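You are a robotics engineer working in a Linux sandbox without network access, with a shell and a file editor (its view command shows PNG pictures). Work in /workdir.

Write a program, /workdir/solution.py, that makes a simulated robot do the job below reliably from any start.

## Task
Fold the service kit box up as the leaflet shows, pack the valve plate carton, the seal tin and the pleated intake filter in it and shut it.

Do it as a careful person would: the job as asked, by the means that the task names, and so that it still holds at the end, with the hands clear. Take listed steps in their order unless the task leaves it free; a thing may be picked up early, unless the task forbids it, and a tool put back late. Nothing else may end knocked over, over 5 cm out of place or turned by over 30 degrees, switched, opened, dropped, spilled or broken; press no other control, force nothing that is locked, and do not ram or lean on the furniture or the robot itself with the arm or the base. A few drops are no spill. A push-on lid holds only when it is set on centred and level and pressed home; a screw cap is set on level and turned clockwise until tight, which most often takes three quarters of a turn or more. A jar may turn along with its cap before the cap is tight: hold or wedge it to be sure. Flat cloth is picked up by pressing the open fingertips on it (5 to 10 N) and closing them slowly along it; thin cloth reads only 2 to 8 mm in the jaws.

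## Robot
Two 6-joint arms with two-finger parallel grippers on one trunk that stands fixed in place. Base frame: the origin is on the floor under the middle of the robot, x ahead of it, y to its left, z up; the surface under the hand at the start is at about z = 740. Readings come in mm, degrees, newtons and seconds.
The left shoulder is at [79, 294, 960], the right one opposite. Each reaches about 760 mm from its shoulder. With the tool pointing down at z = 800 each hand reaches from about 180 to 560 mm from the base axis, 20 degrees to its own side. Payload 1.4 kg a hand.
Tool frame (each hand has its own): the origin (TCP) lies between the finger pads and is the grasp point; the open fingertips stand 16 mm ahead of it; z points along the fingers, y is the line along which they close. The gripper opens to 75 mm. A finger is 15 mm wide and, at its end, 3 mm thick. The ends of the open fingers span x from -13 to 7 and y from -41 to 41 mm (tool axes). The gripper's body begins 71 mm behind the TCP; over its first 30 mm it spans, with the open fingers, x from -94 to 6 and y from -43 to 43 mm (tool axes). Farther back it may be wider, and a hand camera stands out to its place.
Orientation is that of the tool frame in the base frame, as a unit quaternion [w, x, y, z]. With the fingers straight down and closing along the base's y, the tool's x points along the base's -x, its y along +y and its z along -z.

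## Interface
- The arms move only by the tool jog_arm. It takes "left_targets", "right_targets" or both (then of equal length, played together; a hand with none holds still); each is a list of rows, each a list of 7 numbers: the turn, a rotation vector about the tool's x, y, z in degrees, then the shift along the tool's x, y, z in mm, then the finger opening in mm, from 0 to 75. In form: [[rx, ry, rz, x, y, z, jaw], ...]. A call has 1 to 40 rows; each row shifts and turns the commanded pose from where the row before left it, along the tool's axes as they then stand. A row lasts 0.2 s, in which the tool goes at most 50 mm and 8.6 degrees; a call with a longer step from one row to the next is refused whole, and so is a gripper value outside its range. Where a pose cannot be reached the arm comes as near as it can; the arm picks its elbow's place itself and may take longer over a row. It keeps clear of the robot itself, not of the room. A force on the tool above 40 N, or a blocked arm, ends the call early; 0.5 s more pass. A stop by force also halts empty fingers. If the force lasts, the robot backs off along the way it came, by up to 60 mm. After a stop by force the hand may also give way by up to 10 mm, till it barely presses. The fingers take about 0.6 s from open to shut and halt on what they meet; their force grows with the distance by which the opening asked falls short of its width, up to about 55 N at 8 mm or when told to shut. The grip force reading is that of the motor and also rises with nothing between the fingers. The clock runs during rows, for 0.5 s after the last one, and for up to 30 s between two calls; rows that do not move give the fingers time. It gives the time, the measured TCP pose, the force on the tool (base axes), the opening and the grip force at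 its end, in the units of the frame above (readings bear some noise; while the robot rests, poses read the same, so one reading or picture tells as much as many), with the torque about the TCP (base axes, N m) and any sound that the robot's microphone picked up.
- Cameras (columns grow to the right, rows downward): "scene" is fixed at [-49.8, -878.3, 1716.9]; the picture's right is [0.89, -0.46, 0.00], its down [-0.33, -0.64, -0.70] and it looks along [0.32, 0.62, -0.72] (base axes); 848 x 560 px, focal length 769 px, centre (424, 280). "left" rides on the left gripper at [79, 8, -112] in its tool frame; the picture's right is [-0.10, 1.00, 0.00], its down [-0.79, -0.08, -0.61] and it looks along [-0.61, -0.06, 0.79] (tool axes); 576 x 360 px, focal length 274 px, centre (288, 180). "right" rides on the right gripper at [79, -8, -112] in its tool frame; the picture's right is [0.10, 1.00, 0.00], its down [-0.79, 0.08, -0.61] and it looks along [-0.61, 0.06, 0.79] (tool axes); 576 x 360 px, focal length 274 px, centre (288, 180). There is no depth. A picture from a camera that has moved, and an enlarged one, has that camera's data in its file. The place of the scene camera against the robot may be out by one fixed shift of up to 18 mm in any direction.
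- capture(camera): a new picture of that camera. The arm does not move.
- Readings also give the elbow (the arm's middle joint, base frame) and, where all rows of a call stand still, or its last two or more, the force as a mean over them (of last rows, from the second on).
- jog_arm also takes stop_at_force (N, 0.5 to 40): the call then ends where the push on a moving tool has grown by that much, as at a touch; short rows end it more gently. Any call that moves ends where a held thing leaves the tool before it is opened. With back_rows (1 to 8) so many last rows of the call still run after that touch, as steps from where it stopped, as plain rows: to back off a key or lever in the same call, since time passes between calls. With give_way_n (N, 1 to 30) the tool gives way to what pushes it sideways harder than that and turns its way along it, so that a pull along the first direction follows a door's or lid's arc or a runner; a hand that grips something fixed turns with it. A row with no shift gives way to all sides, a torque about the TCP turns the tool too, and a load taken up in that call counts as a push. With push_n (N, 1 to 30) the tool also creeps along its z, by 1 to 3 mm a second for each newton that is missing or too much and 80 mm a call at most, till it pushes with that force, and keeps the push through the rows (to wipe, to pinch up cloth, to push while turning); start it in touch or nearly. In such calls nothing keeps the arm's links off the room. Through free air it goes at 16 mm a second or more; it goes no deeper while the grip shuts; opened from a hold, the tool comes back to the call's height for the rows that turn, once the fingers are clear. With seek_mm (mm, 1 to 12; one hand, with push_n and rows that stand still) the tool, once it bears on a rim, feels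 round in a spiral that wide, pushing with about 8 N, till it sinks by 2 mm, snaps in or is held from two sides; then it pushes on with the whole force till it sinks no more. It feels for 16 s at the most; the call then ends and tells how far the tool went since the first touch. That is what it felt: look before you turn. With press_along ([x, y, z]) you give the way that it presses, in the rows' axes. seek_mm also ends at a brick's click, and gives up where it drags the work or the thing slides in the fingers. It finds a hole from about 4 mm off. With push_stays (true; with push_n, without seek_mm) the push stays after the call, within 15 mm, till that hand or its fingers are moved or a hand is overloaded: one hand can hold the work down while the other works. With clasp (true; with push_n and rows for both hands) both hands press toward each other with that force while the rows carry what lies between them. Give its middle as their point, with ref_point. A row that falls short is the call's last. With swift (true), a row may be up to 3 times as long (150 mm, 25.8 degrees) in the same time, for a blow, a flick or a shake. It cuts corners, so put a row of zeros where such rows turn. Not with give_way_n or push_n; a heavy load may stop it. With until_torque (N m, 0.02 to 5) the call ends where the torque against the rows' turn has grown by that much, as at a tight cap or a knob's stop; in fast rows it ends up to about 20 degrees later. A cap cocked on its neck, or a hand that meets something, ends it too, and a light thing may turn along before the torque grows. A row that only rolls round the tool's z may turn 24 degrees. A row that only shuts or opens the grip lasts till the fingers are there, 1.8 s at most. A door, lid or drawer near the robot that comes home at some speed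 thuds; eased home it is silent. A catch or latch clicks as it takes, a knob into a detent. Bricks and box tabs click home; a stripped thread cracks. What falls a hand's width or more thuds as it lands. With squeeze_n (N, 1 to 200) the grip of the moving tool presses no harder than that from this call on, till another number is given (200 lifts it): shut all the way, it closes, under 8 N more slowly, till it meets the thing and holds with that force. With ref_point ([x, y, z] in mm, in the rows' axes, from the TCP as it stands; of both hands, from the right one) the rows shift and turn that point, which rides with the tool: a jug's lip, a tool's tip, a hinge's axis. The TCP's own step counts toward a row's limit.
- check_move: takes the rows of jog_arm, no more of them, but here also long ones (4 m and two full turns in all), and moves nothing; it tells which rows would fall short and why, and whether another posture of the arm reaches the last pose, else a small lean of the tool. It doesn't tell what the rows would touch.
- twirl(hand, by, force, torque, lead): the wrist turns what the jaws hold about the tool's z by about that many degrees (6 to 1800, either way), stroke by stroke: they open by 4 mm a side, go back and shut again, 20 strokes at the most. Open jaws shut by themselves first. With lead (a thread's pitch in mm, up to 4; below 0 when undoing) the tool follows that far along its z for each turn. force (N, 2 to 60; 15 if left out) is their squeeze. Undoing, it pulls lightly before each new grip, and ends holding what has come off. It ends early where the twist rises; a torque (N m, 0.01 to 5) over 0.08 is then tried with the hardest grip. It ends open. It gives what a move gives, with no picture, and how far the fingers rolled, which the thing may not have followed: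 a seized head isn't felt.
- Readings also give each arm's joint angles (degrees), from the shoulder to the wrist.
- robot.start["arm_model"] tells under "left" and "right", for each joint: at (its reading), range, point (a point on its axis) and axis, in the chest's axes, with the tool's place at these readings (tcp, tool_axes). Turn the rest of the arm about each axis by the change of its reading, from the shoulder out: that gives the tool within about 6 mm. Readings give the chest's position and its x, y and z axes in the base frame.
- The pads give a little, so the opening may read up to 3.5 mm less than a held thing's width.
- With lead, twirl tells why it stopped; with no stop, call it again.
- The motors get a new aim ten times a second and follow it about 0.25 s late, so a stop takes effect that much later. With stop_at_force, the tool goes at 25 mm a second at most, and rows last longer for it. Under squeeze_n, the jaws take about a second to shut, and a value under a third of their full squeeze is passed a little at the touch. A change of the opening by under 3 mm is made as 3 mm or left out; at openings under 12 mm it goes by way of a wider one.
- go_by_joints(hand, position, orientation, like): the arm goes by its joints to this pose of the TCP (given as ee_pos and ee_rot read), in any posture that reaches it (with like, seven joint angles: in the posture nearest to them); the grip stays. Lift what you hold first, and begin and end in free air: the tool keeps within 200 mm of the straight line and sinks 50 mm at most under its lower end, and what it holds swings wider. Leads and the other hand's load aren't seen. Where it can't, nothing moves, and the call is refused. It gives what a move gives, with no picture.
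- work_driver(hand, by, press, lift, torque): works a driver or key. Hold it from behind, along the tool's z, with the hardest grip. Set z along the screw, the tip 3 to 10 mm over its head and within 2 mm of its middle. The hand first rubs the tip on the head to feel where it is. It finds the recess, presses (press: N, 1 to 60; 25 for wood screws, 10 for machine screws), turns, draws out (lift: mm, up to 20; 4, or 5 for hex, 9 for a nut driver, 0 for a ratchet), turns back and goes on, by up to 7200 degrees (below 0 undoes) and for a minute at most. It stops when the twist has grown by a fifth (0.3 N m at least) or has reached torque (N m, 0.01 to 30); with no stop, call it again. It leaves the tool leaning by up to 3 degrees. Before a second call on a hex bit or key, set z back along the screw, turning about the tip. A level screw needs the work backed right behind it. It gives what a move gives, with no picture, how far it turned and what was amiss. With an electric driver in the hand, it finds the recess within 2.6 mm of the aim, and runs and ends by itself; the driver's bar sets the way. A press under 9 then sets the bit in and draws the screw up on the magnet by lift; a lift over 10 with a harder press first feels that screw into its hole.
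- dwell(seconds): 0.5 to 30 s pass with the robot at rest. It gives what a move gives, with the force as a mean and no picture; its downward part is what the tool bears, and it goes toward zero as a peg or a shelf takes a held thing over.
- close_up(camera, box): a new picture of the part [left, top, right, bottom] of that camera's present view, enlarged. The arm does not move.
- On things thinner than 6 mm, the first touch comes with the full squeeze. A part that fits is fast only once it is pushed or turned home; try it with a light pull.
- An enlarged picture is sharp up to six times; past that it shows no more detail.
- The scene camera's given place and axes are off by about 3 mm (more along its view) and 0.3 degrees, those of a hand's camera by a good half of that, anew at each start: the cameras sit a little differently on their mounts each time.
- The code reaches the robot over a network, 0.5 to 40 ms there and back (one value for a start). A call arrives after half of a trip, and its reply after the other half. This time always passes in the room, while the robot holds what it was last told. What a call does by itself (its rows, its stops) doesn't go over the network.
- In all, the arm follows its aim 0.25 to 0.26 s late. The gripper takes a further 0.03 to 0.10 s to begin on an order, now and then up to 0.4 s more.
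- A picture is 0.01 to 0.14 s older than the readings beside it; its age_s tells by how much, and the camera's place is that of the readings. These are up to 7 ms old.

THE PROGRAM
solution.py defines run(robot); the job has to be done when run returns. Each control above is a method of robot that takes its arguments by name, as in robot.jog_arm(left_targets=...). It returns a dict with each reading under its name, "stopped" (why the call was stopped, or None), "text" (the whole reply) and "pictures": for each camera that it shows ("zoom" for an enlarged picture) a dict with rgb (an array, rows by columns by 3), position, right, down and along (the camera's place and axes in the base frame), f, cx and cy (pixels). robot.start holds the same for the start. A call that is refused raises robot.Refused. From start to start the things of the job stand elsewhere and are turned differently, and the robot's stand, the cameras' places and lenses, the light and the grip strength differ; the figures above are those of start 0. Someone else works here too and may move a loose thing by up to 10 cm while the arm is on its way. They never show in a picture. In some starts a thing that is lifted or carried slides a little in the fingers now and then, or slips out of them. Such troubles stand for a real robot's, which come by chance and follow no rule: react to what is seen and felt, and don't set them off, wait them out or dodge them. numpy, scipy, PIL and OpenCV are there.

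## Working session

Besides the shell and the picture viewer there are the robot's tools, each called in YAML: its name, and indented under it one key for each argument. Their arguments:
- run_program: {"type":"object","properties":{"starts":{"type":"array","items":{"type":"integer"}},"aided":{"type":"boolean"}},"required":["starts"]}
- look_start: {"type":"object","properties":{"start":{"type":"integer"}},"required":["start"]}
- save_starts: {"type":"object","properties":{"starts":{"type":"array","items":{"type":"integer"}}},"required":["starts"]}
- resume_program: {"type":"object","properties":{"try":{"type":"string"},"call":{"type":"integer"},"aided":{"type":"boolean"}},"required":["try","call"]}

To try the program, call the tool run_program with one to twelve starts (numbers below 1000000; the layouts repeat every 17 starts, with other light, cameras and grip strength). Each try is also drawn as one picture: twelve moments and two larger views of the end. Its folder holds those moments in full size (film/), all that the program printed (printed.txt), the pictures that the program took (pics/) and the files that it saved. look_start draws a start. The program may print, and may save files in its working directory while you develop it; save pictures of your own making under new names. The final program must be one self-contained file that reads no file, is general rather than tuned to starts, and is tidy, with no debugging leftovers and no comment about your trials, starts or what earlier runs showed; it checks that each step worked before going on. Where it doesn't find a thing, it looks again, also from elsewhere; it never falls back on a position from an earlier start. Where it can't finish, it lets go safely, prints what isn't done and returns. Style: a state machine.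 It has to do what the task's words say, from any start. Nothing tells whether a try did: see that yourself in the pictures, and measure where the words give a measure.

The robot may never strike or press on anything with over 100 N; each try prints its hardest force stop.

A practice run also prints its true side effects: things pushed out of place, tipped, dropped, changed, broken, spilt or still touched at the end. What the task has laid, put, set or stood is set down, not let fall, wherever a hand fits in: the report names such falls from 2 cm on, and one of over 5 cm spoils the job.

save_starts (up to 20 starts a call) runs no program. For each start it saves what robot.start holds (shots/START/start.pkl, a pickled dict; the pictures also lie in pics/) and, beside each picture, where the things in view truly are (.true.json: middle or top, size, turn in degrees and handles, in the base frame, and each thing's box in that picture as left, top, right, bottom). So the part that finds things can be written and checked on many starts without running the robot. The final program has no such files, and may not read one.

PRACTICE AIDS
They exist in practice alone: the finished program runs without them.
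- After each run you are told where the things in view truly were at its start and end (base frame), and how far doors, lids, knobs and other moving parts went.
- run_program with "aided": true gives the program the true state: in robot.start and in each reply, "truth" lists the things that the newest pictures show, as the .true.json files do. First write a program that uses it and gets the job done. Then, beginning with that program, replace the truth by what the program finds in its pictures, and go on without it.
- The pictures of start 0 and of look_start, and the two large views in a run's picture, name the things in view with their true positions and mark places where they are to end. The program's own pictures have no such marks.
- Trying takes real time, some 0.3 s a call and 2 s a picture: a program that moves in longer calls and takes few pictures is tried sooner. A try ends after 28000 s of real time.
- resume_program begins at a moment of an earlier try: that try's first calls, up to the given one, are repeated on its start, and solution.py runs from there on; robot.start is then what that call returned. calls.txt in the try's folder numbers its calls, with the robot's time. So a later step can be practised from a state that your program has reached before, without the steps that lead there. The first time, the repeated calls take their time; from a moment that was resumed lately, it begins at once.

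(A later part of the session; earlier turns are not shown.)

```bash
cd /workdir; cat src/p3*.py src/p4*.py
```

```text
# ---------------------------------------------------------------- motion

def opposite(hand):
    return HANDS[1 - HANDS.index(hand)]


class Way:
    """A way point: the tool's pose, the point of it that works, its push and the jaws' opening."""

    def __init__(self, tool, point=TIP, push=(0, 0, 0), jaw=None):
        self.tool, self.jaw = tool, jaw
        self.point, self.push = np.array(point, float), np.array(push, float)

    @property
    def spot(self):
        return apply(self.tool, self.point)

    def moved(self, motion):
        return Way(motion @ self.tool, self.point, self.push, self.jaw)

    def raised(self, height):
        return self.moved(pose(np.eye(3), [0, 0, height]))


class Arm:
    """One soft arm: what it reads, what it was told and what it takes to get it somewhere."""

    STIFFNESS = np.array([80, 80, 80, 10, 10, 10])  # N m per radian
    GIVE = 0.6  # mm per N that the readings run ahead of a loaded fingertip
    WRIST = np.array([-44, 0, -170])
    BULK = np.array([(*WRIST, 60), (79, 0, -112, 30), (-44, 75, -86, 15), (-44, -75, -86, 15)])

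    def __init__(self, start, hand):
        self.hand, self.chain = hand, Chain(start, hand)
        self.read(start)
        self.told(self.reading, 75)
        self.halt()
        self.last_seen, self.errors, self.point = self.joints, np.zeros(6), TIP
        self.mount = self.lens = inverse(self.reading) @ Picture(hand, start['pictures'][hand]).read
        self.sense = np.zeros(6)  # which way each joint moved last
        self.friction = np.array([[0.25, 1.3, 0.3, 0.4, 0.55, 0.6], [0.25, 1.2, 1.1, 0.4, 0.55, 0.6]])

    def read(self, reply):
        w, x, y, z = reply[f'{self.hand}_ee_rot']
        self.reading = pose(Rotation.from_quat([x, y, z, w]).as_matrix(), reply[f'{self.hand}_ee_pos'])
        joints = np.array(reply[f'{self.hand}_joint angles'])[Chain.MOVING]
        self.joints, self.gap = self.chain.solve(self.reading, joints)[0], reply[f'{self.hand}_finger_gap']

    def told(self, tool, jaw):
        self.command, self.jaw = tool, jaw
        self.sent = self.chain.solve(tool, self.joints)[0]

    def halt(self):
        self.wanted, self.push = self.joints, np.zeros(3)

    def tool(self, joints):
        return self.chain.forward(joints + self.errors)

    def way(self, push=(0, 0, 0), jaw=None):
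        """The way point that the arm is aiming at, with another push or opening."""
        return Way(self.tool(self.wanted), self.point, push, jaw)

    @property
    def spot(self):
        """Where the working point truly is."""
        return apply(self.tool(self.joints), self.point) - self.GIVE * self.push

    def solve(self, tool, near=None):
        if near is None:
            x, y, _ = tool[:3, 3] - self.chain.points[0]
            near = np.array([slope(y, x), 35, 75, 60, 90, 0])
        return self.chain.solve(tool, near, self.errors)

    def reach(self, tool, near=None):
        joints, miss = self.solve(tool, near)
        require(miss < 8, f'the {self.hand} hand cannot reach {tool[:3, 3].round()}')
        return joints

    def ease(self, *ways):
        """The least room, roughly in degrees, to a joint's limit, full stretch or the stand."""
        room = [25]
        for way in ways:
            joints, miss = self.solve(way.tool)
            x, y, z = apply(way.tool, self.BULK[:, :3]).T
            clear = np.linalg.norm(np.maximum([x - 158, abs(y) - 436, abs(z - 848) - 23], 0), axis=0)
            room += [*(joints - self.chain.low - miss), *(self.chain.high - joints - miss),
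                     joints[2] - 25 - miss, *(clear - self.BULK[:, 3]) / 2]
        return min(room)

    def jacobian(self, joints, point):
        tool, jacobian = self.chain.links(joints + self.errors)
        return jacobian[:3] + np.cross(jacobian[3:].T, tool[:3, :3] @ point).T

    def order(self, joints, point, push):
        """The command that brings the joints there against their friction, and exerts the push."""
        self.sense = np.clip(self.sense + 5 * (joints - self.wanted), -1, 1)
        self.wanted, self.point, self.push = joints, point, push
        load = np.degrees(push @ self.jacobian(joints, point) / 1000 / self.STIFFNESS)
        drag = (self.friction[0] * (self.sense + 1) + self.friction[1] * (self.sense - 1)) / 2
        return self.chain.forward(np.clip(joints + load + drag, self.chain.low + 0.5,
                                          self.chain.high - 0.5))

    def learn_friction(self, before):
        """After a free move: how far each joint that moved has stayed behind its command."""
        lag, went = self.sent - self.joints, self.joints - before
        for i, most in enumerate([1.2, 2.2, 2.2, 1.2, 1.2, 1.2]):
            if abs(went[i]) > 0.3 and self.sense[i] == np.sign(went[i]) and abs(lag[i]) < most:
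                side = int(went[i] < 0)
                self.friction[side, i] += 0.4 * (lag[i] * self.sense[i] - self.friction[side, i])


class Rig:
    """Moves both arms through way points."""

    def __init__(self, robot):
        self.robot = robot
        self.arms = {hand: Arm(robot.start, hand) for hand in HANDS}

    def call(self, name, **arguments):
        try:
            reply = getattr(self.robot, name)(**arguments)
        except self.robot.Refused as refusal:
            raise Trouble(str(refusal))
        if 'left_ee_pos' in reply:
            for arm in self.arms.values():
                arm.read(reply)
        return reply

    def picture(self, hand):
        return Picture(hand, self.call('capture', camera=hand)['pictures'][hand])

    def wait(self, seconds):
        self.call('dwell', seconds=seconds)

    def move(self, plan, speed=25, swing=6, rest=0, **options):
        """Go through each hand's way points, by at most speed mm and swing degrees a row."""
        arms = {hand: self.arms[hand] for hand in plan}
        last = {hand: arm.way(arm.push, arm.jaw) for hand, arm in arms.items()}
        joints, path = {hand: arm.wanted for hand, arm in arms.items()}, []
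        for i in range(max(map(len, plan.values()))):
            ways = {hand: copy.copy(ways[min(i, len(ways) - 1)]) for hand, ways in plan.items()}
            count = 1
            for hand, way in ways.items():
                way.jaw = last[hand].jaw if way.jaw is None else way.jaw
                count = max(count, norm((way.tool - last[hand].tool)[:3, 3]) / speed,
                            norm(turn_between(last[hand].tool, way.tool)) / swing,
                            norm(way.push - last[hand].push) / 5)
            for t in np.linspace(0, 1, math.ceil(count - 1e-6) + 1)[1:]:
                path.append({})
                for hand, way in ways.items():
                    was = last[hand]
                    joints[hand] = arms[hand].reach(blend(was.tool, way.tool, t), joints[hand])
                    jaw = was.jaw + t * (way.jaw - was.jaw) if was.jaw and way.jaw else way.jaw
                    path[-1][hand] = joints[hand], way.point, was.push + t * (way.push - was.push), jaw
            last = ways
        goals = [{hand: (arms[hand].order(*aim), jaw) for hand, (*aim, jaw) in step.items()}
                 for step in path]
        self.play(goals + goals[-1:] * rest, rest > 1, **options)

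    def grip(self, hand, jaw, squeeze=200):
        self.play([{hand: (self.arms[hand].command, jaw)}], squeeze_n=squeeze)
        return self.arms[hand].gap

    def settle(self, hand):
        """Nudge the joints that friction holds short of their aims."""
        arm = self.arms[hand]
        for _ in range(3):
            if norm(arm.spot - arm.way().spot) < 1.5:
                return
            error = arm.wanted - arm.joints
            sense, off = np.sign(error), abs(error) > [0.08, 0.08, 0.08, 0.15, 0.15, 0.4]
            friction = np.where(error > 0, *arm.friction)
            stuck = (arm.sent - arm.joints) * sense > friction - 0.2
            aims = np.where(stuck, arm.sent + np.clip(error, -1, 1), arm.wanted + sense * friction)
            arm.sense = np.where(off, sense, arm.sense)
            self.play([{hand: (arm.chain.forward(np.where(off, aims, arm.sent)), arm.jaw)}] * 2, True)

    def track(self, hand, way, most=12, tries=1, tolerance=2):
        """Go to a way point under an unknown load: what the tool falls short by adds to its push."""
        arm = self.arms[hand]
        for i in range(tries):
            miss, jacobian = arm.way().spot - arm.spot, arm.jacobian(arm.wanted, arm.point)
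            if i and norm(miss) < tolerance:
                return
            push = arm.push + 0.7 * np.linalg.solve(jacobian / arm.STIFFNESS @ jacobian.T / 1000, miss)
            push *= min(1, most / (norm(push) + 1e-6))
            self.move({hand: [Way(way.tool, way.point, push, way.jaw)]}, speed=6, swing=5)

    def rows(self, goals):
        """The goals, with more in between where a step would be too long for one row."""
        rows, last = [], {hand: (self.arms[hand].command, None) for hand in goals[0]}
        for goal in goals:
            count = max(max(norm((tool - last[hand][0])[:3, 3]) / 49,
                            norm(turn_between(last[hand][0], tool)) / 8.5, 1)
                        for hand, (tool, _) in goal.items())
            rows += [{hand: (blend(last[hand][0], tool, t), jaw) for hand, (tool, jaw) in goal.items()}
                     for t in np.linspace(0, 1, math.ceil(count) + 1)[1:]]
            last = goal
        return rows

    def jog(self, rows, **options):
        """One call of jog_arm. Returns how many rows were done, and why the next one was not."""
        for hand in rows[0]:
            tools = [self.arms[hand].command] + [row[hand][0] for row in rows]
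            options[f'{hand}_targets'] = [
                np.r_[turn_between(a, b), (inverse(a) @ b)[:3, 3], np.clip(row[hand][1], 0, 75)].tolist()
                for a, b, row in zip(tools, tools[1:], rows)]
        reply = self.call('jog_arm', **options)
        short = re.search(r'\w+ hand out of reach.*', reply['text'])
        stop = reply['stopped'] or short and short[0]
        at = re.search(r'row (\d+)', stop or '')
        row = min(int(at[1]), len(rows)) if at else len(rows)
        for hand, (tool, jaw) in rows[row - 1].items():
            arm = self.arms[hand]
            reset = reply['stopped'] or f'{hand} hand out of reach' in reply['text']
            arm.told(arm.reading if reset else tool, jaw)
        return row - bool(stop), stop

    def play(self, goals, learn=False, **options):
        """Command the goals, each {hand: (pose, opening)}, and go on after harmless stops."""
        before, stops = {hand: self.arms[hand].joints for hand in goals[0]}, 0
        while goals:
            rows = self.rows(goals)
            done, stop = self.jog(rows[:40], **options)
            goals, stops = rows[done:], stops + bool(stop)
            if stop and (stops > 3 or not self.remedy(stop, list(before))):
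                for hand in before:
                    self.arms[hand].halt()
                raise Trouble(stop)
        for hand, joints in before.items():
            if learn and not self.arms[hand].push.any():
                self.arms[hand].learn_friction(joints)

    def remedy(self, stop, hands):
        """Whether the rows can go on: open fingers only brushed the box, or room has been made."""
        if 'held thing left' in stop:
            return self.arms[re.search('left|right', stop)[0]].jaw > 20
        if 'other arm' not in stop or len(hands) > 1:
            return False
        arm, other = self.arms[hands[0]], self.arms[opposite(hands[0])]
        away = apply(other.reading, Arm.WRIST) - apply(arm.reading, Arm.WRIST)
        way, lean = other.way(other.push), 6 * unit(np.cross([0, 0, 1], away))
        self.move({other.hand: [way.moved(about(way.spot, lean))]}, swing=3)
        return True


# ---------------------------------------------------------------- basic moves at the bench

class Bench:
    """What is known of the things on the table, and the basic moves among them."""

    # where a hand surveys from: x, y to its own side, lean
    OUTLOOKS = [(255, 230, 0), (360, 230, 12), (270, 410, -10), (400, 400, 12), (290, 200, -18)]
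    GRID = np.dstack([*np.meshgrid(np.arange(150, 700, 10), np.arange(-700, 701, 10)),
                      np.full((141, 55), TABLE)])

    def __init__(self, robot):
        self.rig = Rig(robot)
        self.arms = self.rig.arms
        self.belief = Belief(self.arms)
        self.items, self.packed, self.surveyed = {}, set(), False
        self.bare = np.zeros(self.GRID.shape[:2], bool)  # where the mat has been seen
        self.doing = dict.fromkeys(HANDS)  # 'parked', or how that hand holds the card down
        self.near = 1  # the sign of the box's x that faces the robot
        self.front, self.rear = HANDS  # the hands on the side of the front wall and of the lid

    def own_side(self, hand):
        return 1 if hand == self.rear else -1

    def way(self, spot, lean=(0, 0), camera=None, push=(0, 0, 0), jaw=None, finger=None, gap=None,
            frame=None):
        """A way point in the box's frame, or in another.

        The hand's top leans toward +x and +y by lean, and its camera stands toward camera, else
        toward the robot. At spot is the fingertip on the side of finger, else the middle of both.
        """
        frame = self.belief.box if frame is None else frame
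        z = -unit([*np.tan(np.radians(lean)), 1])
        y = unit(np.cross(z, [*((self.near, 0) if camera is None else camera), 0]))
        axes, point = np.column_stack([np.cross(y, z), y, z]), TIP
        if finger is not None:
            point = TIP + [0, np.sign(y[:2] @ finger) * (jaw if gap is None else gap) / 2, 0]
        return Way(frame @ pose(axes, spot - axes @ point), point, frame[:3, :3] @ push, jaw)

    def upright(self, x, y, z, lean=0):
        return self.way([x, y, z], (-lean, 0), (-1, 0), jaw=75, frame=on_table(0, 0, 0))

    def go(self, hand, *ways, **options):
        self.doing[hand] = None
        self.rig.move({hand: ways}, **options)

    def card_points(self):
        frames = panel_frames(self.belief.angles)
        return np.vstack([apply(self.belief.box @ frames[name], EDGES[name][0]) for name in PANELS])

    def cleared(self, arm, joints, card, jaw=None):
        """The way point at these joints, raised clear of the box, the items and the stand."""
        tool = arm.tool(joints)
        tips = apply(tool, [TIP + [0, 37, 0], TIP - [0, 37, 0]])
        away = np.linalg.norm(card[:, :2] - tips.mean(0)[:2], axis=1)
        height = max(TABLE + np.interp(tool[0, 3], [260, 300], [75, 45]),
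                     (card[:, 2] + 22 - np.maximum(away - 80, 0)).max())
        tool[2, 3] += max(0, height - tips[:, 2].min())
        return Way(arm.tool(arm.solve(tool, joints)[0]), jaw=jaw)

    def fly(self, hand, way, rest=2, speed=40):
        """Up, across by the joints and down to a way point."""
        arm, card = self.arms[hand], self.card_points()
        first, last = arm.wanted, arm.reach(way.tool)
        between = np.linspace(first, last, 2 + int(abs(last - first).max() / 9))[1:]
        path = [self.cleared(arm, joints, card, way.jaw) for joints in between]
        unload = [arm.way()] if arm.push.any() else []
        self.go(hand, *unload, self.cleared(arm, first, card), *path, way, speed=speed, swing=8.4,
                rest=rest)

    def park(self, hand):
        if self.doing[hand] != 'parked':
            self.fly(hand, self.upright(290, 380 if hand == 'left' else -380, 170), rest=0)
            self.doing[hand] = 'parked'

    def look(self, hand):
        """Bring the belief up to date; if the box is not recognised, look from higher up."""
        if not self.belief.update(self.rig.picture(hand)):
            way = self.arms[hand].way()
            self.go(hand, way.raised(90), rest=2)
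            require(self.belief.update(self.rig.picture(hand)), 'the box is not to be seen')

    def hover(self, hand, way):
        """Fly to a way point by the box and look, till the hand is there by what it sees."""
        for _ in range(3):
            box = self.belief.box
            self.fly(hand, way)
            self.look(hand)
            way = way.moved(self.belief.box @ inverse(box))
            require(norm((self.belief.box - box)[:3, 3]) < 35, 'the box has moved')
            if norm(way.spot - self.arms[hand].spot) < 12:
                return
        raise Trouble(f'the {hand} hand does not get to the box')

    def holding_way(self, hand, hold, z, force=0):
        """The hand leans to its own side, and toward or away from the robot if the arm needs it."""
        (x, y, lean), side = hold, 1 if hand == 'left' else -1
        frame = on_table(*apply(self.belief.box, [x, y, 0])[:2], 0)

        def way(tilt, z, force=0):
            push = -force * np.array([tilt / 140, side * lean / 140, 1])
            return self.way([0, 0, z], (tilt, side * lean), (-1, 0), push, 0, frame=frame)

        tilt = max((0, 12, -12, -24), key=lambda t: min(8, self.arms[hand].ease(way(t, 3), way(t, 75))))
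        return way(tilt, z, force)

    def hold(self, hand, hold, force=20):
        """Hold the card down with shut fingers; hold is x, y and their lean to the hand's side."""
        if self.doing[hand] != hold:
            self.hover(hand, self.holding_way(hand, hold, 75))
            self.go(hand, self.holding_way(hand, hold, 14), speed=20, rest=1)
            self.go(hand, *[self.holding_way(hand, hold, 3, f) for f in (0, 6)], speed=4, rest=1)
            self.go(hand, self.holding_way(hand, hold, 3, force))
            self.doing[hand] = hold

    def approach(self, hand, way, hold=None):
        """Bring a hand to a way point, with the other holding the card down, or else parked."""
        other = opposite(hand)
        if hold is None or self.doing[other] != hold:
            self.park(other)
            if hold:
                self.fly(hand, way, rest=0)
                self.hold(other, hold)
        self.hover(hand, way)

    def survey(self):
        """Look over the table with both hands till the box and all loose items are found."""
        first = not self.belief.found
        pictures = [Picture(hand, self.rig.robot.start['pictures'][hand]) for hand in HANDS * first]
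        for hand in HANDS * (not first):
            self.park(hand)
        self.items, seen, looked = {}, set(), []
        for i, (x, y, lean) in enumerate(self.OUTLOOKS):
            self.doing = dict.fromkeys(HANDS)
            self.rig.move({'left': [self.upright(x, y, 250, lean)],
                           'right': [self.upright(x, -y, 250, lean)]}, speed=45, swing=8, rest=2)
            pictures += [self.rig.picture(hand) for hand in HANDS]
            if i == 0:
                continue
            for arm in self.arms.values() if first and i == 1 else ():
                arm.lens = true_mount(arm.mount, [p for p in pictures if p.hand == arm.hand])
            seen |= {picture.hand for picture in pictures if self.belief.update(picture)}
            looked, pictures = looked + pictures, []
            if len(seen) == 2 and self.find_items(looked):
                break
        require(len(seen) == 2, 'the box is not to be seen')
        if not self.surveyed and cos(self.belief.place[2]) > 0:
            self.near, self.front, self.rear = -1, 'right', 'left'
        self.surveyed = True

    def find_items(self, pictures):
        """Note where the mat is bare and where the loose items lie. Returns whether all were seen."""
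        sightings = {name: [] for name in ITEMS if name not in self.packed}
        for picture in pictures:
            picture.camera = self.belief.camera(picture, self.belief.state)
            self.bare |= picture.from_above(picture.mat, self.GRID) > 0.5
            for name, seen in sightings.items():
                seen += picture.sightings(name)
        self.items = {name: max(seen, key=lambda sighting: sighting[1])[0]
                      for name, seen in sightings.items() if seen}
        return len(self.items) == len(sightings)


class Station:
    """Way points across the crease of a side, a wing or the flap: r outward from it, z upward."""

    def __init__(self, bench, hand, name, along, lean=0):
        _, point, axis, outline = PANELS[name]
        self.bench, self.out = bench, np.array([-axis[1], axis[0]])
        self.origin = point * abs(self.out) + along * np.abs(axis)
        self.width = ((outline - self.origin) @ self.out).max()
        self.camera = np.array([bench.near, 0] if name == 'flap' else [0, bench.own_side(hand)])
        self.lean = lean * self.camera

    def way(self, r, z, tilt, finger, jaw, push=(0, 0), gap=None):
        """The hand's top tilts outward; finger is 1 for the outer tip, -1 the inner, 0 between."""
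        return self.bench.way([*(self.origin + r * self.out), z], self.lean + tilt * self.out,
                              self.camera, [*(push[0] * self.out), push[1]], jaw, finger * self.out, gap)
```

```bash
cd /workdir; sed -n 1,300p src/p5*.py
```

```text
# ---------------------------------------------------------------- the job

class Job(Bench):
    """The state machine: each state does one step, and the next is chosen by what is then known."""

    # the room that folding takes, in the box's frame
    ROOM = both_halves([(100, -215), (150, -135), (150, 250), (70, 315)])
    SLOTS = {'carton': (33, 2), 'tin': (-36, 30), 'filter': (-36, -28)}  # x toward the robot
    FLAT = 8  # a panel under this angle leaves no room for a fingertip
    # kind: where along its crease, the hand's lean, tilt and opening, bend so far, enough at rest
    FOLDS = {'side': (42, 15, 6, 75, 128, 73), 'wing': (212, 24, 6, 36, 165, 92),
             'flap': (0, 0, 18, 36, 90, 45)}

    def __init__(self, robot):
        super().__init__(robot)
        self.seated = False
        self.put_back = None  # sets down what a hand has lifted

    def next_state(self):
        """The next step and its arguments, or None when all is done."""
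        if not self.surveyed:
            return self.survey,
        angle = self.belief.angles
        locked = angle['front'] > 80 and angle['inner'] > 70
        if locked and self.seated and angle['back'] > 17:
            for name in ITEMS:
                if name not in self.packed:
                    return (self.pack, name) if name in self.items else (self.survey,)
            return None if angle['back'] > 82 and angle['lid'] > 84 else (self.shut,)
        for name, place in self.items.items():
            if self.clearance(name, place) < 0:
                return self.move_aside, name
        low = [name for name in ('side+', 'side-') if angle[name] < self.FOLDS['side'][-1]]
        if len(low) < 2 and not self.at_home(bool(low) or locked and self.seated):
            return self.drag, *self.easiest_drag({'side+', 'side-'} - set(low))
        if low:
            name, hand = self.easiest_side(low)
            return self.pry if angle[name] < self.FLAT else self.fold, name, hand
        for end, enough in (('back', 82), ('front', 70)):
            for sign in (-self.near, self.near):
                if angle[signed(f'{end} ear', sign)] < enough:
                    return self.turn_ear, end, sign
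        if not locked:
            return self.roll if angle['top'] > 35 else self.curl if angle['front'] > 10 else self.rock,
        if not self.seated:
            return self.seat,
        names = signed('wing', self.near), signed('wing', -self.near), 'flap'
        for name in names:
            if angle[name] < self.FLAT:
                return self.pry, name, self.rear
        for name in names:
            if angle[name] < self.FOLDS[name[:4]][-1]:
                return self.fold, name, self.rear
        return self.tip,

    def run(self):
        tries = collections.Counter()
        while state := self.next_state():
            step, *arguments = state
            tries[state] += 1
            if tries[state] > 7:
                print('Not done: no success with', step.__name__, *arguments, '-', self.left_to_do())
                break
            try:
                step(*arguments)
            except Trouble as trouble:
                print(step.__name__, *arguments, 'failed:', trouble)
                self.recover()
        self.withdraw()

    def left_to_do(self):
        loose = [name for name in ITEMS if name not in self.packed]
        return 'the box is not shut' + (f'; not packed: {", ".join(loose)}' if loose else '')

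    def withdraw(self):
        """Set down what is held, let go and take both hands away."""
        put_back, self.put_back = self.put_back, None
        with contextlib.suppress(Trouble):
            if put_back:
                put_back()
        for hand, arm in list(self.arms.items()) * 2:
            with contextlib.suppress(Trouble):
                if self.doing[hand] is None:
                    self.go(hand, arm.way(jaw=min(75, arm.gap + 12)), rest=2, squeeze_n=200)
                self.park(hand)

    def recover(self):
        self.withdraw()
        self.belief.disturb(10, 4)
        with contextlib.suppress(Trouble):
            self.survey()

    # ------------------------------------------------------------ the items

    def clearance(self, name, place):
        """How far an item there is from the room that the box takes, now and on its way home."""
        corners = [apply(on_table(*box), at_height(self.ROOM, 0)) for box in (self.belief.place, self.home)]
        room = cv2.convexHull(np.vstack(corners)[:, :2].astype('f4'))
        outline = apply(on_table(*place), at_height(ITEMS[name][0], 0))
        return -max(cv2.pointPolygonTest(room, (x, y), True) for x, y, _ in outline)

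    def item_way(self, frame, lean, z, jaw, push=0):
        """The hand at an item whose frame has x toward the camera and y between the fingers."""
        return self.way([2, 0, z], (lean, 0), (1, 0), (0, 0, -push), jaw, frame=frame)

    def easiest_grasp(self, name, place, hand, leans=(15, 25)):
        """The ease, frame and lean of the best grasp of an item at that place."""
        others = [other[:2] for key, other in self.items.items() if key != name]
        grasps = []
        for yaw in range(0, 360, 180 if name == 'carton' else 20):
            frame = on_table(*place[:2], place[2] + yaw)
            fingers = apply(frame, [(-8, 43, 0), (-8, -43, 0)])[:, :2]
            room = min([norm(finger - other) - 35 for finger in fingers for other in others] + [25])
            for lean in leans:
                ease = self.arms[hand].ease(*[self.item_way(frame, lean, z, 75) for z in (4, 70)])
                grasps.append((min(ease, room) - lean / 2, frame, lean))
        return max(grasps, key=lambda grasp: grasp[0])

    def pick(self, name):
        """Take an item off the table. Returns the hand and its lean."""
        hand = 'left' if self.items[name][1] > 0 else 'right'
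        self.park(opposite(hand))
        _, frame, lean = self.easiest_grasp(name, self.items[name], hand)
        for z in (80, 45, 45, 45):
            self.fly(hand, self.item_way(frame, lean, z, 75))
            picture = self.rig.picture(hand)
            self.belief.update(picture)
            seen = [place for place, _ in picture.sightings(name) if norm(place[:2] - frame[:2, 3]) < 150]
            require(seen, f'the {name} is not where it was')
            self.items[name], moved = seen[0], norm(seen[0][:2] - frame[:2, 3])
            if moved > 25:
                _, frame, lean = self.easiest_grasp(name, seen[0], hand)
                continue
            yaw = slope(frame[1, 0], frame[0, 0])
            frame = on_table(*seen[0][:2], yaw + wrap(2 * (seen[0][2] - yaw)) / 2 * (name == 'carton'))
            if z < 80 and moved < 10:
                break
        self.go(hand, self.item_way(frame, lean, 32, 75), rest=2)
        self.rig.settle(hand)
        self.go(hand, self.item_way(frame, lean, 4, 75), speed=10, rest=1)
        gap = self.rig.grip(hand, 0, 15)
        require(abs(gap - ITEMS[name][2] + 2) < 6, f'the fingers missed the {name}')
        self.put_back = lambda: self.set_down(name, hand, frame, lean, 0)
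        return hand, lean

    def set_down(self, name, hand, frame, lean, floor):
        """Carry the item to its frame, lower it onto the floor there and let go."""
        arm, width = self.arms[hand], ITEMS[name][2]
        require(arm.gap > width - 8, f'the {name} has slipped out')
        self.fly(hand, self.item_way(frame, lean, 62 if floor else 25, 0), speed=28)
        self.rig.settle(hand)
        self.go(hand, self.item_way(frame, lean, floor + 12, 0), speed=9)
        self.go(hand, self.item_way(frame, lean, floor + 2, 0, 3), speed=4, rest=1)
        require(arm.gap > width - 8, f'the {name} has slipped out')
        require(arm.spot[2] < TABLE + floor + 14, f'the {name} rests on something')
        self.put_back, jaw = None, arm.gap + 11
        self.rig.grip(hand, jaw)
        self.go(hand, self.item_way(frame, lean, 30, jaw), self.item_way(frame, lean, 75, jaw), speed=15)
        self.go(hand, self.item_way(frame, lean, 90, 75), rest=2)

    def free_places(self, name):
        """Places on the bare mat that are clear of the box's room and of the other items."""
        bare = cv2.morphologyEx(self.bare.astype('u1'), cv2.MORPH_CLOSE, np.ones((9, 9)))
        margin = 10 * cv2.distanceTransform(np.pad(bare, 1), cv2.DIST_L2, 3)[1:-1, 1:-1]
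        others = [other[:2] for key, other in self.items.items() if key != name]
        for x, y, _ in self.GRID[::2, ::2][margin[::2, ::2] >= 55]:
            place = np.array([x, y, 0])
            if self.clearance(name, place) > 18 and all(norm(other - (x, y)) > 90 for other in others):
                yield place

    def move_aside(self, name):
        """Move an item out of the room that the folding takes."""
        hand, lean = self.pick(name)
        places = sorted(self.free_places(name), key=lambda p: norm(p[:2] - self.items[name][:2]))
        for place in places[:60]:
            ease, frame, _ = self.easiest_grasp(name, place, hand, [lean])
            if ease + lean / 2 > 12:
                self.set_down(name, hand, frame, lean, 0)
                self.items[name] = place
                return
        raise Trouble(f'there is no free place for the {name}')

    def pack(self, name):
        hand = 'left' if self.items[name][1] > 0 else 'right'
        x, y = self.SLOTS[name]
        slot = pose(turn([0, 0, 90 * self.own_side(hand)]), [self.near * x, y, 0])
        hand, lean = self.pick(name)
        self.hover(hand, self.item_way(self.belief.box @ slot, lean, 75, 0))
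        self.set_down(name, hand, self.belief.box @ slot, lean, CARD)
        self.packed.add(name)
        del self.items[name]
        self.look(hand)

    # ------------------------------------------------------------ sides, wings and flap

    def station(self, name, hand, leaning=True):
        along, lean = self.FOLDS[name[:4]][:2]
        return Station(self, hand, name, along * self.own_side(hand), lean * leaning)

    def hold_for(self, name, hand):
        return (0, -32 * self.own_side(hand), 36) if 'side' in name else (0, 152, 34)

    def easiest_side(self, names):
        def ease(name, hand):
            flat, leaning = self.station(name, hand, False), self.station(name, hand)
            ways = [flat.way(-20, z, tilt, -1, 75) for z, tilt in ((3, 4), (25, 4), (3, -30))]
            ways += [leaning.way(r, z, 6, 1, 75) for r, z in ((60, 5), (60, 65), (-20, 27))]
            holding = self.holding_way(opposite(hand), self.hold_for(name, hand), 3)
            return min(self.arms[hand].ease(*ways), self.arms[opposite(hand)].ease(holding), 10)

        return max(itertools.product(names, (self.rear, self.front)), key=lambda pair: ease(*pair))

    def pry(self, name, hand):
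        """Pinch between a panel's edge and the card behind its crease, and tip the edge up."""
        station, arm = self.station(name, hand, False), self.arms[hand]
        if 'wing' in name:
            station.origin[1] = 200
        width, r = station.width, station.width + 6 - 75
        self.approach(hand, station.way(r, 25, 4, -1, 75))
        if self.belief.angles[name] >= self.FLAT:
            return
        self.go(hand, station.way(r, 9, 4, -1, 75), rest=2)
        self.rig.settle(hand)
        self.go(hand, *[station.way(r, 3, 4, -1, 75, (0, -f)) for f in (0, 5)], speed=3, rest=1)
        self.go(hand, station.way(r, 3, 4, -1, 75, (0, -12)))
        self.go(hand, station.way(r, 3, 3.5, -1, 75, (-4, -20)))
        self.belief.doubt({name: (0, 45)})
        self.rig.grip(hand, 0, 11)
        lifted = 0
        for angle in range(0, 36, 5):
            if arm.gap < width - 4:
                break
            lifted, out, up = angle, width * cos(angle), width * sin(angle)
            r = min(0, out - math.sqrt(arm.gap ** 2 - up ** 2))
            self.go(hand, station.way(r, 3, -slope(up - 3, out - r), -1, 0, (-4, -25), arm.gap),
                    squeeze_n=14)
        self.rig.wait(1)
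        self.belief.expect({name: max(0, 0.6 * (lifted - 12))}, 6)
        self.belief.disturb(1.5, 0.7)
        self.go(hand, station.way(r - 5, 25, -6, -1, 75), squeeze_n=200)

    def fold(self, name, hand):
        """Bend a raised panel over till it stays up."""
        _, lean, tilt, jaw, stop, enough = self.FOLDS[name[:4]]
        station = self.station(name, hand)

        def way(r, z, push=(0, 0)):
            return station.way(r, z, tilt, 1, jaw, push)

        self.approach(hand, way(station.width + 5, 68), self.hold_for(name, hand))
        for _ in range(2):
            angle = self.belief.angles[name]
            if not self.FLAT <= angle < enough:
                return
            self.stroke(name, hand, way, station.width, 3.5 + lean / 8, 70 if angle < 28 else stop)
            self.look(hand)

    def stroke(self, name, hand, way, width, low, stop):
        """Lead a panel along its arc with one pad, never far ahead of where the pad has got to."""
        arm, first = self.arms[hand], min(self.belief.angles[name], 80)
        low = max(low, width * (sin(first) - 0.3))
        top = low + width * (1 - sin(first)) - 1.5

        def arc(angle, gain=1.0, reached=180):
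            facing = min(angle, reached + 8)
            moment = np.interp(angle, [90, 140], [190, 125])
            moment *= gain * np.interp(angle, [first, first / 0.65 + 5], [0.3, 1])
            across = moment / np.interp(angle, [70, 92], [width, top])
            inward = np.interp(facing, [20, 45, 65, 85, 110, 130], [5, 3.5, 2, 0, 0, 1.5])
            push = turn([0, 0, facing])[:2, :2] @ [-inward, across]
            if angle < 90:
                return way(width * cos(angle), low + width * (sin(angle) - sin(first)), push)
            return way(top * cos(angle) + 1.5, top * sin(angle) + 1.5 + max(0, angle - 140) / 8, push)

        edge = width * cos(first)
        self.go(hand, way(edge + 12, 62), way(edge + 12, low + 16), way(edge + 8, low), rest=2)
        self.rig.settle(hand)
        self.belief.doubt({name: (0, 120)})
        self.go(hand, way(edge, low), arc(first), speed=4)
        angles = np.arange(first, 182, 3)
        path, reached, gain = np.array([arc(angle).spot for angle in angles]), first, 1
        for _ in range(14):
            self.go(hand, *[arc(min(reached + ahead, stop + 10, 180), gain, reached)
                            for ahead in (10, 20)], speed=6)
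            was, reached = reached, angles[np.linalg.norm(path - arm.spot, axis=1).argmin()]
            gain = min(1.8, gain + 0.2) if reached < was + 8 else max(1, gain - 0.2)
            if reached >= stop or reached > stop - 16 and gain > 1.3:
                break
        self.rig.wait(3 if reached > 100 else 1)
        rest = max(first, 0.65 * reached - 8 * (reached < 100))
        self.belief.expect({name: rest}, 8)
        out = width * cos(rest) + 12
        self.go(hand, arm.way().raised(4), way(out, top + 3), way(out, 70), speed=15, rest=2)

    # ------------------------------------------------------------ moving the box

    @property
    def home(self):
```

```bash
cd /workdir; sed -n 300,600p src/p5*.py; cat dev/tail.py build.py; python build.py dev
```

```text
    def home(self):
        """The place where the hands best reach what is still to be folded."""
        far_side = self.belief.angles[signed('side', -self.near)]
        return np.array([366 if far_side < 45 else 386, -25 * self.near, 90 + 90 * self.near])

    def at_home(self, exactly):
        x, y, yaw = self.belief.place - self.home
        return abs(x) < (12 if exactly else 28) and abs(y) < 25 and abs(wrap(yaw)) < 8

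    def wall_way(self, name, hand, z, jaw):
        return Station(self, hand, name, 35 * self.own_side(hand), 15).way(4, z, 5, 0, jaw)

    def easiest_drag(self, names):
        def ease(name, hand):
            way = self.wall_way(name, hand, 27, 50)
            there = way.moved(on_table(*self.home) @ inverse(self.belief.box))
            return self.arms[hand].ease(way, way.raised(50), there)

        return max(itertools.product(sorted(names), HANDS), key=lambda pair: ease(*pair))

    def drag(self, name, hand):
        """Take the box by a standing side and slide it home."""
        self.approach(hand, self.wall_way(name, hand, 75, 50))
        self.go(hand, self.wall_way(name, hand, 27, 50), rest=1)
        require(0.5 < self.rig.grip(hand, 0, 30) < 8, 'the fingers missed the side')
        self.belief.disturb(6, 3, self.home)
        self.go(hand, self.arms[hand].way().raised(4), self.wall_way(name, hand, 31, 0),
                self.wall_way(name, hand, 27, 0), speed=15, swing=4, rest=2)
        self.rig.grip(hand, 50)
        self.go(hand, self.wall_way(name, hand, 80, 50), rest=2)
        self.look(hand)

    # ------------------------------------------------------------ ears and front wall

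    def turn_ear(self, end, sign):
        """Take a standing ear from above and turn it in about its crease."""
        name, side = signed(f'{end} ear', sign), signed('side', sign)
        hand, hold, stop, toward = ((self.rear, self.hold_for(side, self.rear), 155, 1) if end == 'back'
                                    else (self.front, (0, 150, 15), 138, -1))
        near, now = sign == self.near, self.belief.angles[name]
        first = now  # the wrist may not reach round to the ear as it stands

        def way(angle, z=31, jaw=0, wall=88):
            spot = apply(panel_frames({side: wall, name: angle})[name],
                         [sign * (85 + min(z, 45)), toward * (104 if near else 112), CARD / 2])
            camera = toward * panel_frames({side: wall, name: max(angle, first)})[name][:2, 1]
            lean, camera = (-12 * camera, -camera) if near else ((0, 0), camera)
            return self.way([*spot[:2], z], lean, camera, jaw=jaw)

        while first < now + 40 and self.arms[hand].ease(way(now)) < 3:
            first += 5
        self.approach(hand, way(now, 65, 44, self.belief.angles[side]), hold)
        wall, now = min(88, self.belief.angles[side] + 4), self.belief.angles[name]
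        self.go(hand, way(now, 31, 44, wall), speed=15, rest=1)
        self.go(hand, way((now + max(now, first)) / 2, 31, 25, wall + 2))
        self.belief.doubt({name: (0, 100)})
        require(0.5 < self.rig.grip(hand, 0, 25) < 9, 'the fingers missed the ear')
        self.go(hand, *map(way, np.linspace(max(now, first), stop, 9)), swing=8, rest=2)
        self.rig.wait(4)
        require(self.arms[hand].gap > 0.5, 'the ear has slipped out')
        rest = 0.62 * (stop - 10)
        self.belief.expect({name: rest}, 2, sure=True)
        self.go(hand, *map(way, np.linspace(stop, rest + 3, 4)[1:]), *[way(rest + 3, 31, 30, wall)] * 3,
                way(rest + 3, 70, 30, wall), swing=8, speed=20, squeeze_n=200)

    def rock(self):
        """Tip the box up by a front ear, so that the table bends the front wall's crease."""
        hand, sign = self.front, self.near

        def way(seat, tip=0, z=34, jaw=0, push=0):
            """seat presses the side upright and the ear's foot on the bottom."""
            motion = (about([0, -71.6, 0], [tip, 0, 0]) @ about([sign * 86.5, 0, 1.5], [0, -sign * seat, 0])
                      @ about([sign * 88, -68, 0], [0, 0, -0.3 * sign * seat]))
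            tool = self.way([sign * 47, -72, z], frame=self.belief.box @ motion).tool
            return Way(tool, push=(0, 0, -push), jaw=jaw)

        self.approach(hand, way(0, z=74, jaw=40))
        self.go(hand, way(0, jaw=40), speed=15, rest=1)
        require(0.5 < self.rig.grip(hand, 0, 30) < 9, 'the fingers missed the ear')
        self.go(hand, way(14), way(14, push=8), swing=4, rest=1)
        self.belief.doubt({'front': (0, 45)})
        self.belief.disturb(4, 2)
        self.put_back = lambda: self.go(hand, way(14), speed=15, swing=4)
        for tip in (10, 20, 30, 38):
            self.go(hand, way(14, tip, push=8), speed=15, swing=3)
        self.rig.wait(3)
        self.belief.expect({'front': 16}, 6)
        self.go(hand, *[way(14, tip, push=8) for tip in (30, 23, 15, 8, 0)], way(14), way(4),
                speed=20, swing=5, rest=1)
        self.put_back = None
        self.rig.grip(hand, 40)
        self.go(hand, way(4, z=84, jaw=40), rest=2)
        self.look(hand)

    def curl(self):
        """With the front wall held flat, bend the crease at its top."""
        hand = self.front

        def way(y, z, push=(0, 0), lean=34):
            return self.way([-10 * self.near, y, z], (0, -lean), push=(0, *push), jaw=0)

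        self.approach(hand, way(-202, 45))
        if self.belief.angles['front'] <= 10:
            return
        self.go(hand, way(-187, 10), way(-164, 10), speed=12, rest=2)
        self.hold(self.rear, (19 * self.near, -99, 28), 16)
        self.belief.doubt({'front': (0, 30), 'top': (0, 80)})
        self.go(hand, way(-156, 14, (2, 1)), way(-146, 24, (4, 2)), way(-134, 33, (5, 1)), speed=5)
        for y, z in ((-122, 37), (-112, 35), (-106, 32)):
            self.rig.track(hand, way(y, z, lean=38), 9)
        self.rig.wait(3)
        self.belief.expect({'front': 12, 'top': 60, 'inner': 3}, 5)
        self.go(hand, way(-142, 34), way(-167, 25), speed=15)

    def roll(self):
        """Raise the front wall with one finger, turn the inner wall down with the other, pinch."""
        hand, x = self.front, 8 * self.near

        def outer(y, z, push=(0, 0), lean=30):
            return self.way([x, y, z], (0, -lean), push=(0, *push), jaw=75, finger=(0, -1))

        def inner(tip, other, push):
            run, rise = np.subtract(tip, other)
            return self.way([x, *tip], (0, -slope(rise, run)), push=(0, *push),
                            jaw=math.hypot(run, rise), finger=(0, 1))

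        def middle(y, z, jaw, push=0):
            return self.way([x, y, z], push=(0, 0, -push), jaw=jaw)

        self.approach(hand, outer(-142, 70), (25 * self.near, 14, 24))
        if self.belief.angles['top'] <= 35:
            return
        self.go(hand, outer(-136, 4), speed=15, rest=2)
        self.rig.settle(hand)
        self.belief.doubt({'front': (0, 90), 'top': (30, 90), 'inner': (0, 90)})
        self.go(hand, outer(-123, 4), outer(-121, 5, (2, 1)), outer(-117, 12, (3, 2)),
                outer(-109, 22, (3, 2)), speed=5)
        for y, z, lean in ((-98, 30, 32), (-88, 35, 36), (-82, 37, 42)):
            self.rig.track(hand, outer(y, z, lean=lean))
        self.rig.track(hand, outer(-79, 38, lean=45), tries=3)
        self.go(hand, inner((-35, 80), (-81, 38), (5, 0)), inner((-35, 64), (-81, 38), (3, -2)),
                inner((-33, 50), (-79, 36), (2, -6)), inner((-35, 36), (-78, 31), (1, -7)),
                inner((-43, 25), (-76, 25), (0, -5)), speed=5)
        self.go(hand, middle(-61, 23, 27, 4), middle(-61, 7, 27, 7), speed=4, rest=1)
        self.go(hand, middle(-63, 7, 27))
        self.rig.grip(hand, 0, 30)
        self.rig.grip(hand, 0)
        self.go(hand, middle(-69, 8, 0), rest=2)
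        gap = self.arms[hand].gap
        self.rig.grip(hand, 36)
        self.go(hand, middle(-69, 90, 36))
        require(5 < gap < 12, 'the tabs are not in their slots')
        walls = 'front', 'top', 'inner', 'side+', 'side-', 'front ear+', 'front ear-'
        self.belief.expect(dict.fromkeys(walls, 90), 2, sure=True)
        self.seated = False

    def seat(self):
        """Press on the double wall, so that its tabs click home."""
        def way(z, push=0):
            return self.way([0, -67, z], camera=(0, -1), push=(0, 0, -push), jaw=0)

        self.approach(self.front, way(80))
        self.go(self.front, way(60), rest=2)
        self.go(self.front, way(52), way(52, 14), speed=5, rest=2)
        require(abs(self.arms[self.front].spot[2] - TABLE - 54) < 12, 'the finger missed the wall')
        self.go(self.front, way(52), way(85))
        self.seated = True

    # ------------------------------------------------------------ back wall and lid

    def tip(self):
        """Tip the box over backward by its double wall, so that the table bends the back wall up."""
        hand = self.rear

        def way(angle, load=1.0):
            box, down = self.belief.box, load * np.interp(angle, [0, 50], [4, 9])
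            tool = self.way([0, -68, 25], frame=box @ about([0, 71.6, 1.5], [-angle, 0, 0])).tool
            return Way(tool, apply(inverse(tool) @ box, [0, 71.6 + 200 / down, 0]),
                       box[:3, :3] @ [0, 0.3 * down, -down])

        self.approach(hand, self.way([0, -68, 75], jaw=50))
        self.go(hand, self.way([0, -68, 25], jaw=50), speed=15, rest=1)
        require(6 < self.rig.grip(hand, 0, 30) < 13, 'the fingers missed the double wall')
        self.rig.grip(hand, 0)
        self.belief.doubt({'back': (0, 50)})
        self.belief.disturb(4, 2)
        self.put_back = lambda: self.go(hand, self.way([0, -68, 25]), speed=15, swing=4)
        for angle in (10, 25, 40, 55, 72):
            self.go(hand, way(angle), speed=15, swing=5)
        self.rig.wait(4)
        self.belief.expect({'back': 28, 'lid': 1}, 4)
        self.go(hand, *[way(angle, 0.4) for angle in (58, 43, 29, 14, 0)], speed=18, rest=1)
        self.go(hand, self.way([0, -68, 25]))
        self.put_back = None
        self.rig.grip(hand, 50)
        self.go(hand, self.way([0, -68, 90], jaw=50), rest=2)
        self.look(hand)

    def behind(self, y, z, lean, push):
        """The open rear hand, its lower fingertip behind the back wall and its upper over the lid."""
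        return self.way([0, y, z], (0, lean), push=(0, *push), jaw=58, finger=(0, 1))

    def shut(self):
        self.raise_back()
        self.tuck()
        self.park(self.rear)
        self.rig.wait(3)
        self.belief.expect({'back': 88, 'lid': 91, 'flap': 88, 'wing+': 92, 'wing-': 92}, 3)
        self.belief.disturb(8, 2)
        self.go(self.front, self.upright(300, 130 * self.near, 200), rest=2)
        self.look(self.front)

    def raise_back(self):
        """One hand pins the double wall; the other raises the back wall and leans the lid in."""
        def pin(y, z, push=(0, 0)):
            return self.way([0, y, z], (0, -42), push=(0, *push), jaw=0)

        self.approach(self.front, pin(-87, 85))
        self.go(self.front, pin(-66, 66), speed=20, rest=2)
        self.rig.settle(self.front)
        self.go(self.front, pin(-66, 53), pin(-66, 53, (0, -6)), speed=4, rest=1)
        self.go(self.front, pin(-66, 53, (3, -18)))
        require(self.arms[self.front].spot[2] > TABLE + 45, 'the finger slid off the double wall')
        self.hover(self.rear, self.behind(290, 110, 56, (0, 0)))
        self.go(self.rear, self.behind(290, 20, 56, (0, 0)), speed=30, rest=1)
        self.belief.doubt({'back': (20, 92), 'lid': (0, 96)})
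        path = (233, 20, 0), (193, 57, -1), (148, 46, -1), (108, 40, -3), (70, 38, -6)
        self.go(self.rear, *[self.behind(y, z, 56, (push, -1)) for y, z, push in path], speed=10)
        self.go(self.rear, self.behind(70, 37, 50, (-6, -3)), self.behind(71, 37, 46, (-3, -4)),
                speed=10, swing=3)
        self.go(self.front, pin(-66, 53), pin(-86, 68), pin(-126, 103), speed=15)

    def tuck(self):
        """One finger leads the lid down while the other turns the flap in behind the double wall."""
        front, rear = self.front, self.rear

        def way(y, z, lean, push=(0, 0)):
            return self.way([8 * self.near, y, z], (0, -lean), push=(0, *push), jaw=45, finger=(0, -1))

        def back(lean, push):
            return self.behind(71, 37, lean, (-push, -4))

        flap = panel_frames({'back': 90, 'lid': 63, 'flap': self.belief.angles['flap']})['flap']
        y, z = apply(flap, [0, 280, 0])[1:] + [-8, 1]
        lean = math.degrees(math.asin(np.clip((65.5 - 0.51 * y - z) / 45, -0.5, 0.7)))
        self.go(front, way(-150, 165, 20), way(y, 165, lean), way(y, 135, lean))
        self.go(front, way(y, z, lean), speed=12, rest=2)
        self.rig.settle(front)
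        self.belief.doubt({'flap': (10, 100)})
        self.rig.move({front: [way(y + 8, z - 1, lean, (1, 0)), way(-60, z - 4, 14, (2.5, 0)),
                               way(-53, 91, 15, (3.3, 0))],
                       rear: [back(46, 3), back(46, 5)]}, speed=5, rest=1)
        self.rig.track(front, way(-53, 91, 15), 4.5, tries=2, tolerance=3)
        push = self.arms[front].push @ self.belief.box[:3, 1]
        self.rig.move({front: [way(-54, 73, 14, (push, -1)), way(-55, 60, 10, (push, -2))],
                       rear: [back(42, 5), back(37, 5)]}, speed=6, rest=1)
        tucked = self.arms[front].spot[2] < TABLE + 72
        if tucked:
            self.rig.move({front: [way(-65, 61, 10, (1, -2)), way(-79, 62, 10, (0, -2))],
                           rear: [back(37, 3), back(37, 2)]}, speed=5)
            self.go(front, way(-77, 57, 3, (0, -4)), way(-75, 51, 1, (0, -8)), speed=5, rest=2)
            self.go(rear, self.behind(71, 37, 37, (0, 0)), self.behind(131, 67, 37, (0, 0)))
            self.go(front, way(-75, 51, 1), way(-90, 140, 1))
        else:
            self.go(front, way(-70, 90, 15), way(-150, 165, 20), speed=12)
            self.go(rear, self.behind(71, 37, 46, (0, 0)), self.behind(200, 60, 56, (0, 0)), speed=12)
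        self.belief.expect({'back': 75, 'lid': 65}, 10)
        require(tucked, 'the flap has caught on the double wall')


def run(robot):
    Job(robot).run()
# ---- development tail: logs to files, snapshots, resume
import sys, pickle, glob, traceback, time
RESUME=None; STOP=None; HOOK=None; EXTRA=None
TRUE={'front':'front wall','top':'wall top','inner':'inner wall','back':'back wall','lid':'lid','flap':'lid flap','side+':'right side','side-':'left side','front ear+':'right front ear','front ear-':'left front ear','back ear+':'right back ear','back ear-':'left back ear','wing+':'right lid wing','wing-':'left lid wing'}
LONG={'carton':'valve plate carton','tin':'seal tin','filter':'pleated intake filter'}
class Dev:
    n=0; truth={}; shown={}; job=None; log=None; snaps={}; looks={}; clock=0; states=0; troubles=[]; moves=[]
def out(*a): print(*a,file=Dev.log,flush=True)
def I(v): return ','.join(f'{x:.0f}' for x in v).replace('-0,','0,')
def brief(n): return n.replace('front ear','fe').replace('back ear','be')
def tang(): return {k:Dev.truth[n]['now'] for k,n in TRUE.items() if n in Dev.truth}
def changes():
    o=''; now={k:np.array([v]) for k,v in tang().items()}
    for k,n in {'box':'service kit box',**LONG}.items():
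        t=Dev.truth.get(n)
        if t: now[k]=np.array([*t['centre'],t['yaw']%360 if k=='box' else t['tilt']])
        if abs(v-Dev.shown.get(k,0)).max()>(2.5 if len(v)>1 else 1.9): Dev.shown[k]=v; o+=f' {brief(k)}={I(v)}'
    return o
class Proxy:
    def __init__(s,robot): s.r=robot; s.start=robot.start; s.Refused=robot.Refused; s.take(robot.start)
    def take(s,r):
        for t in r.get('truth',[]): Dev.truth[t['name'].replace('service kit box ','')]=t
        Dev.clock=r.get('clock',Dev.clock)
    def __getattr__(s,name):
        def f(**k):
            r=getattr(s.r,name)(**k); Dev.n+=1; s.take(r)
            odd=[l for l in r['text'].split('\n') if l and name in('jog_arm','dwell') and not re.match(r'(left|right)(_| joints allow)|chest|clock|stops so',l)]
            if odd: out('  TEXT',Dev.n,*[re.sub(r'approached as far as the arm can|; the commanded pose is now the measured one|\(the readings.*?\)','',l) for l in odd])
            return r
        return f
def caller():
    f=sys._getframe(2); names=[]
    while f:
        if f.f_code.co_name in vars(Job) or f.f_code.co_name in('hold','park','survey'): names.append(f'{f.f_code.co_name}:{f.f_lineno}')
        f=f.f_back
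    return names[0] if names else '?'
def logged(name):
    real=getattr(Rig,name)
    def f(s,first,*a,**k):
        try: return real(s,first,*a,**k)
        finally:
            B=Dev.job.belief.box; o=f' {Dev.n} {caller()}'+('' if name=='move' else ' '+name)
            for h in (first if name=='move' else [first] if name!='wait' else []):
                arm=s.arms[h]; p=apply(arm.tool(arm.joints),arm.point); o+=f' {h[0]}[{I(apply(inverse(B),p))}] e[{I((p-arm.way().spot)@B[:3,:3])}]'+(f' f[{I(arm.push@B[:3,:3])}]' if arm.push.any() else '')+f' g{arm.gap:.0f}'
                if not arm.push.any() and abs(arm.sent-arm.joints).max()>4: o+=f' lag[{I(arm.sent-arm.joints)}]'
            out(o+' |'+changes())
            if HOOK: HOOK(Dev.job,o)
    setattr(Rig,name,f)
for _n in('move','grip','wait'): logged(_n)
def _update(s,picture,real=Belief.update):
    arm=s.arms[picture.hand]; doubted=[n for d in s.doubts.values() for n in d]; t0=time.time()
    Dev.looks[Dev.n,picture.hand]=copy.deepcopy(dict(belief={k:v for k,v in vars(s).items() if k!='arms'},arm={k:v for k,v in vars(arm).items() if k!='chain'},true=tang()))
    ok=real(s,picture); r,w=picture.agreement(*s.view(picture,s.state)); t=Dev.truth.get('service kit box'); T=tang()
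    o=f"  look {Dev.n} {picture.hand[0]} {'' if ok else 'FAILED '}{r.sum()}/{w.sum()}"+(f" box{I(np.r_[s.place[:2]-t['centre'][:2],wrap(s.place[2]-t['yaw'])])}" if t else f' at {I(s.place)}')
    o+=''.join(f' {brief(n)}={v:.0f}'+(f'({T[n]:.0f})' if n in T else '') for n,v in s.angles.items() if n in doubted or abs(v-T.get(n,v))>6)
    out(o+(f' {time.time()-t0:.0f}s' if time.time()-t0>2 else '')); return ok
Belief.update=_update
def zoom(job,p,half=100):
    c=Dev.scene; d=apply(job.belief.box,p)-c['position']; z=d@c['along']; u=np.array([c['cx']+c['f']*(d@c['right'])/z,c['cy']+c['f']*(d@c['down'])/z]); k=min(half*c['f']/norm(d),270)
    x=np.clip(u[0],k*1.5,848-k*1.5); y=np.clip(u[1],k,560-k); job.rig.call('close_up',camera='scene',box=[int(b) for b in (x-k*1.5,y-k,x+k*1.5,y+k)])
def snapshot(job):
    Dev.snaps[Dev.n]=pickle.dumps(dict(job={k:v for k,v in vars(job).items() if k not in('rig','arms','belief','put_back')},belief={k:v for k,v in vars(job.belief).items() if k!='arms'},
        arms={h:{k:v for k,v in vars(a).items() if k!='chain'} for h,a in job.arms.items()},chains={h:vars(a.chain) for h,a in job.arms.items()},scene=Dev.scene))
def _next(s,real=Job.next_state):
    snapshot(s); state=real(s); name=state and ' '.join(map(str,[state[0].__name__,*state[1:]])); Dev.states+=1
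    out(f'== {Dev.n} t={Dev.clock:.0f} {name}'+(f' items {[(k,I(v)) for k,v in s.items.items()]}' if state and state[0].__name__ in('move_aside','pack') else ''))
    if STOP and state and STOP(s,name): return None
    return state
Job.next_state=_next
def _recover(s,real=Job.recover):
    out('TROUBLE',Dev.n,sys.exc_info()[1]); real(s)
Job.recover=_recover
def run(robot):
    Dev.log=open('log.txt','w'); robot=Proxy(robot)
    if RESUME:
        snaps=pickle.load(open(glob.glob(f'/workdir/runs/{RESUME[0]}*/snaps.pkl')[0],'rb')); d=pickle.loads(snaps[RESUME[1]]); Dev.n=RESUME[1]; Dev.scene=d['scene']
        job=Job.__new__(Job); job.rig=Rig.__new__(Rig); job.rig.robot=robot; job.arms=job.rig.arms={}; job.put_back=None
        for h in HANDS:
            a=job.arms[h]=Arm.__new__(Arm); vars(a).update(d['arms'][h]); a.chain=Chain.__new__(Chain); vars(a.chain).update(d['chains'][h])
        job.belief=Belief(job.arms); vars(job.belief).update(d['belief']); vars(job).update(d['job']); Dev.snaps={k:v for k,v in snaps.items() if k<=Dev.n}
    else:
        job=Job(robot); Dev.scene={k:v for k,v in robot.start['pictures']['scene'].items() if k!='rgb'}
    Dev.job=job
    if hasattr(robot.r,'bind'): robot.r.bind(job)
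    try:
        if EXTRA: EXTRA(job)
        else: job.run()
    except Exception: traceback.print_exc(file=sys.stdout); traceback.print_exc(file=Dev.log)
    snapshot(job); pickle.dump(Dev.snaps,open('snaps.pkl','wb')); pickle.dump(Dev.looks,open('looks.pkl','wb'))
    out('END',Dev.n,Dev.clock,{brief(k):round(v) for k,v in tang().items()}); print('end: calls',Dev.n,'clock',Dev.clock,'states',Dev.states)
#!/usr/bin/env python3
"""build.py [dev [RUN CALL]] [extra.py] -> solution.py"""
import sys
a=sys.argv[1:]; s=''.join(open(f'/workdir/src/p{i}.py').read() for i in range(1,6))
if a and a[0]=='dev':
    s+='\n\n'+open('/workdir/dev/tail.py').read()
    for x in a[1:]:
        s+=open(x).read() if x.endswith('.py') else x+'\n'
open('/workdir/solution.py','w').write(s); print(len(s.split('\n')),'lines')
1719 lines
```

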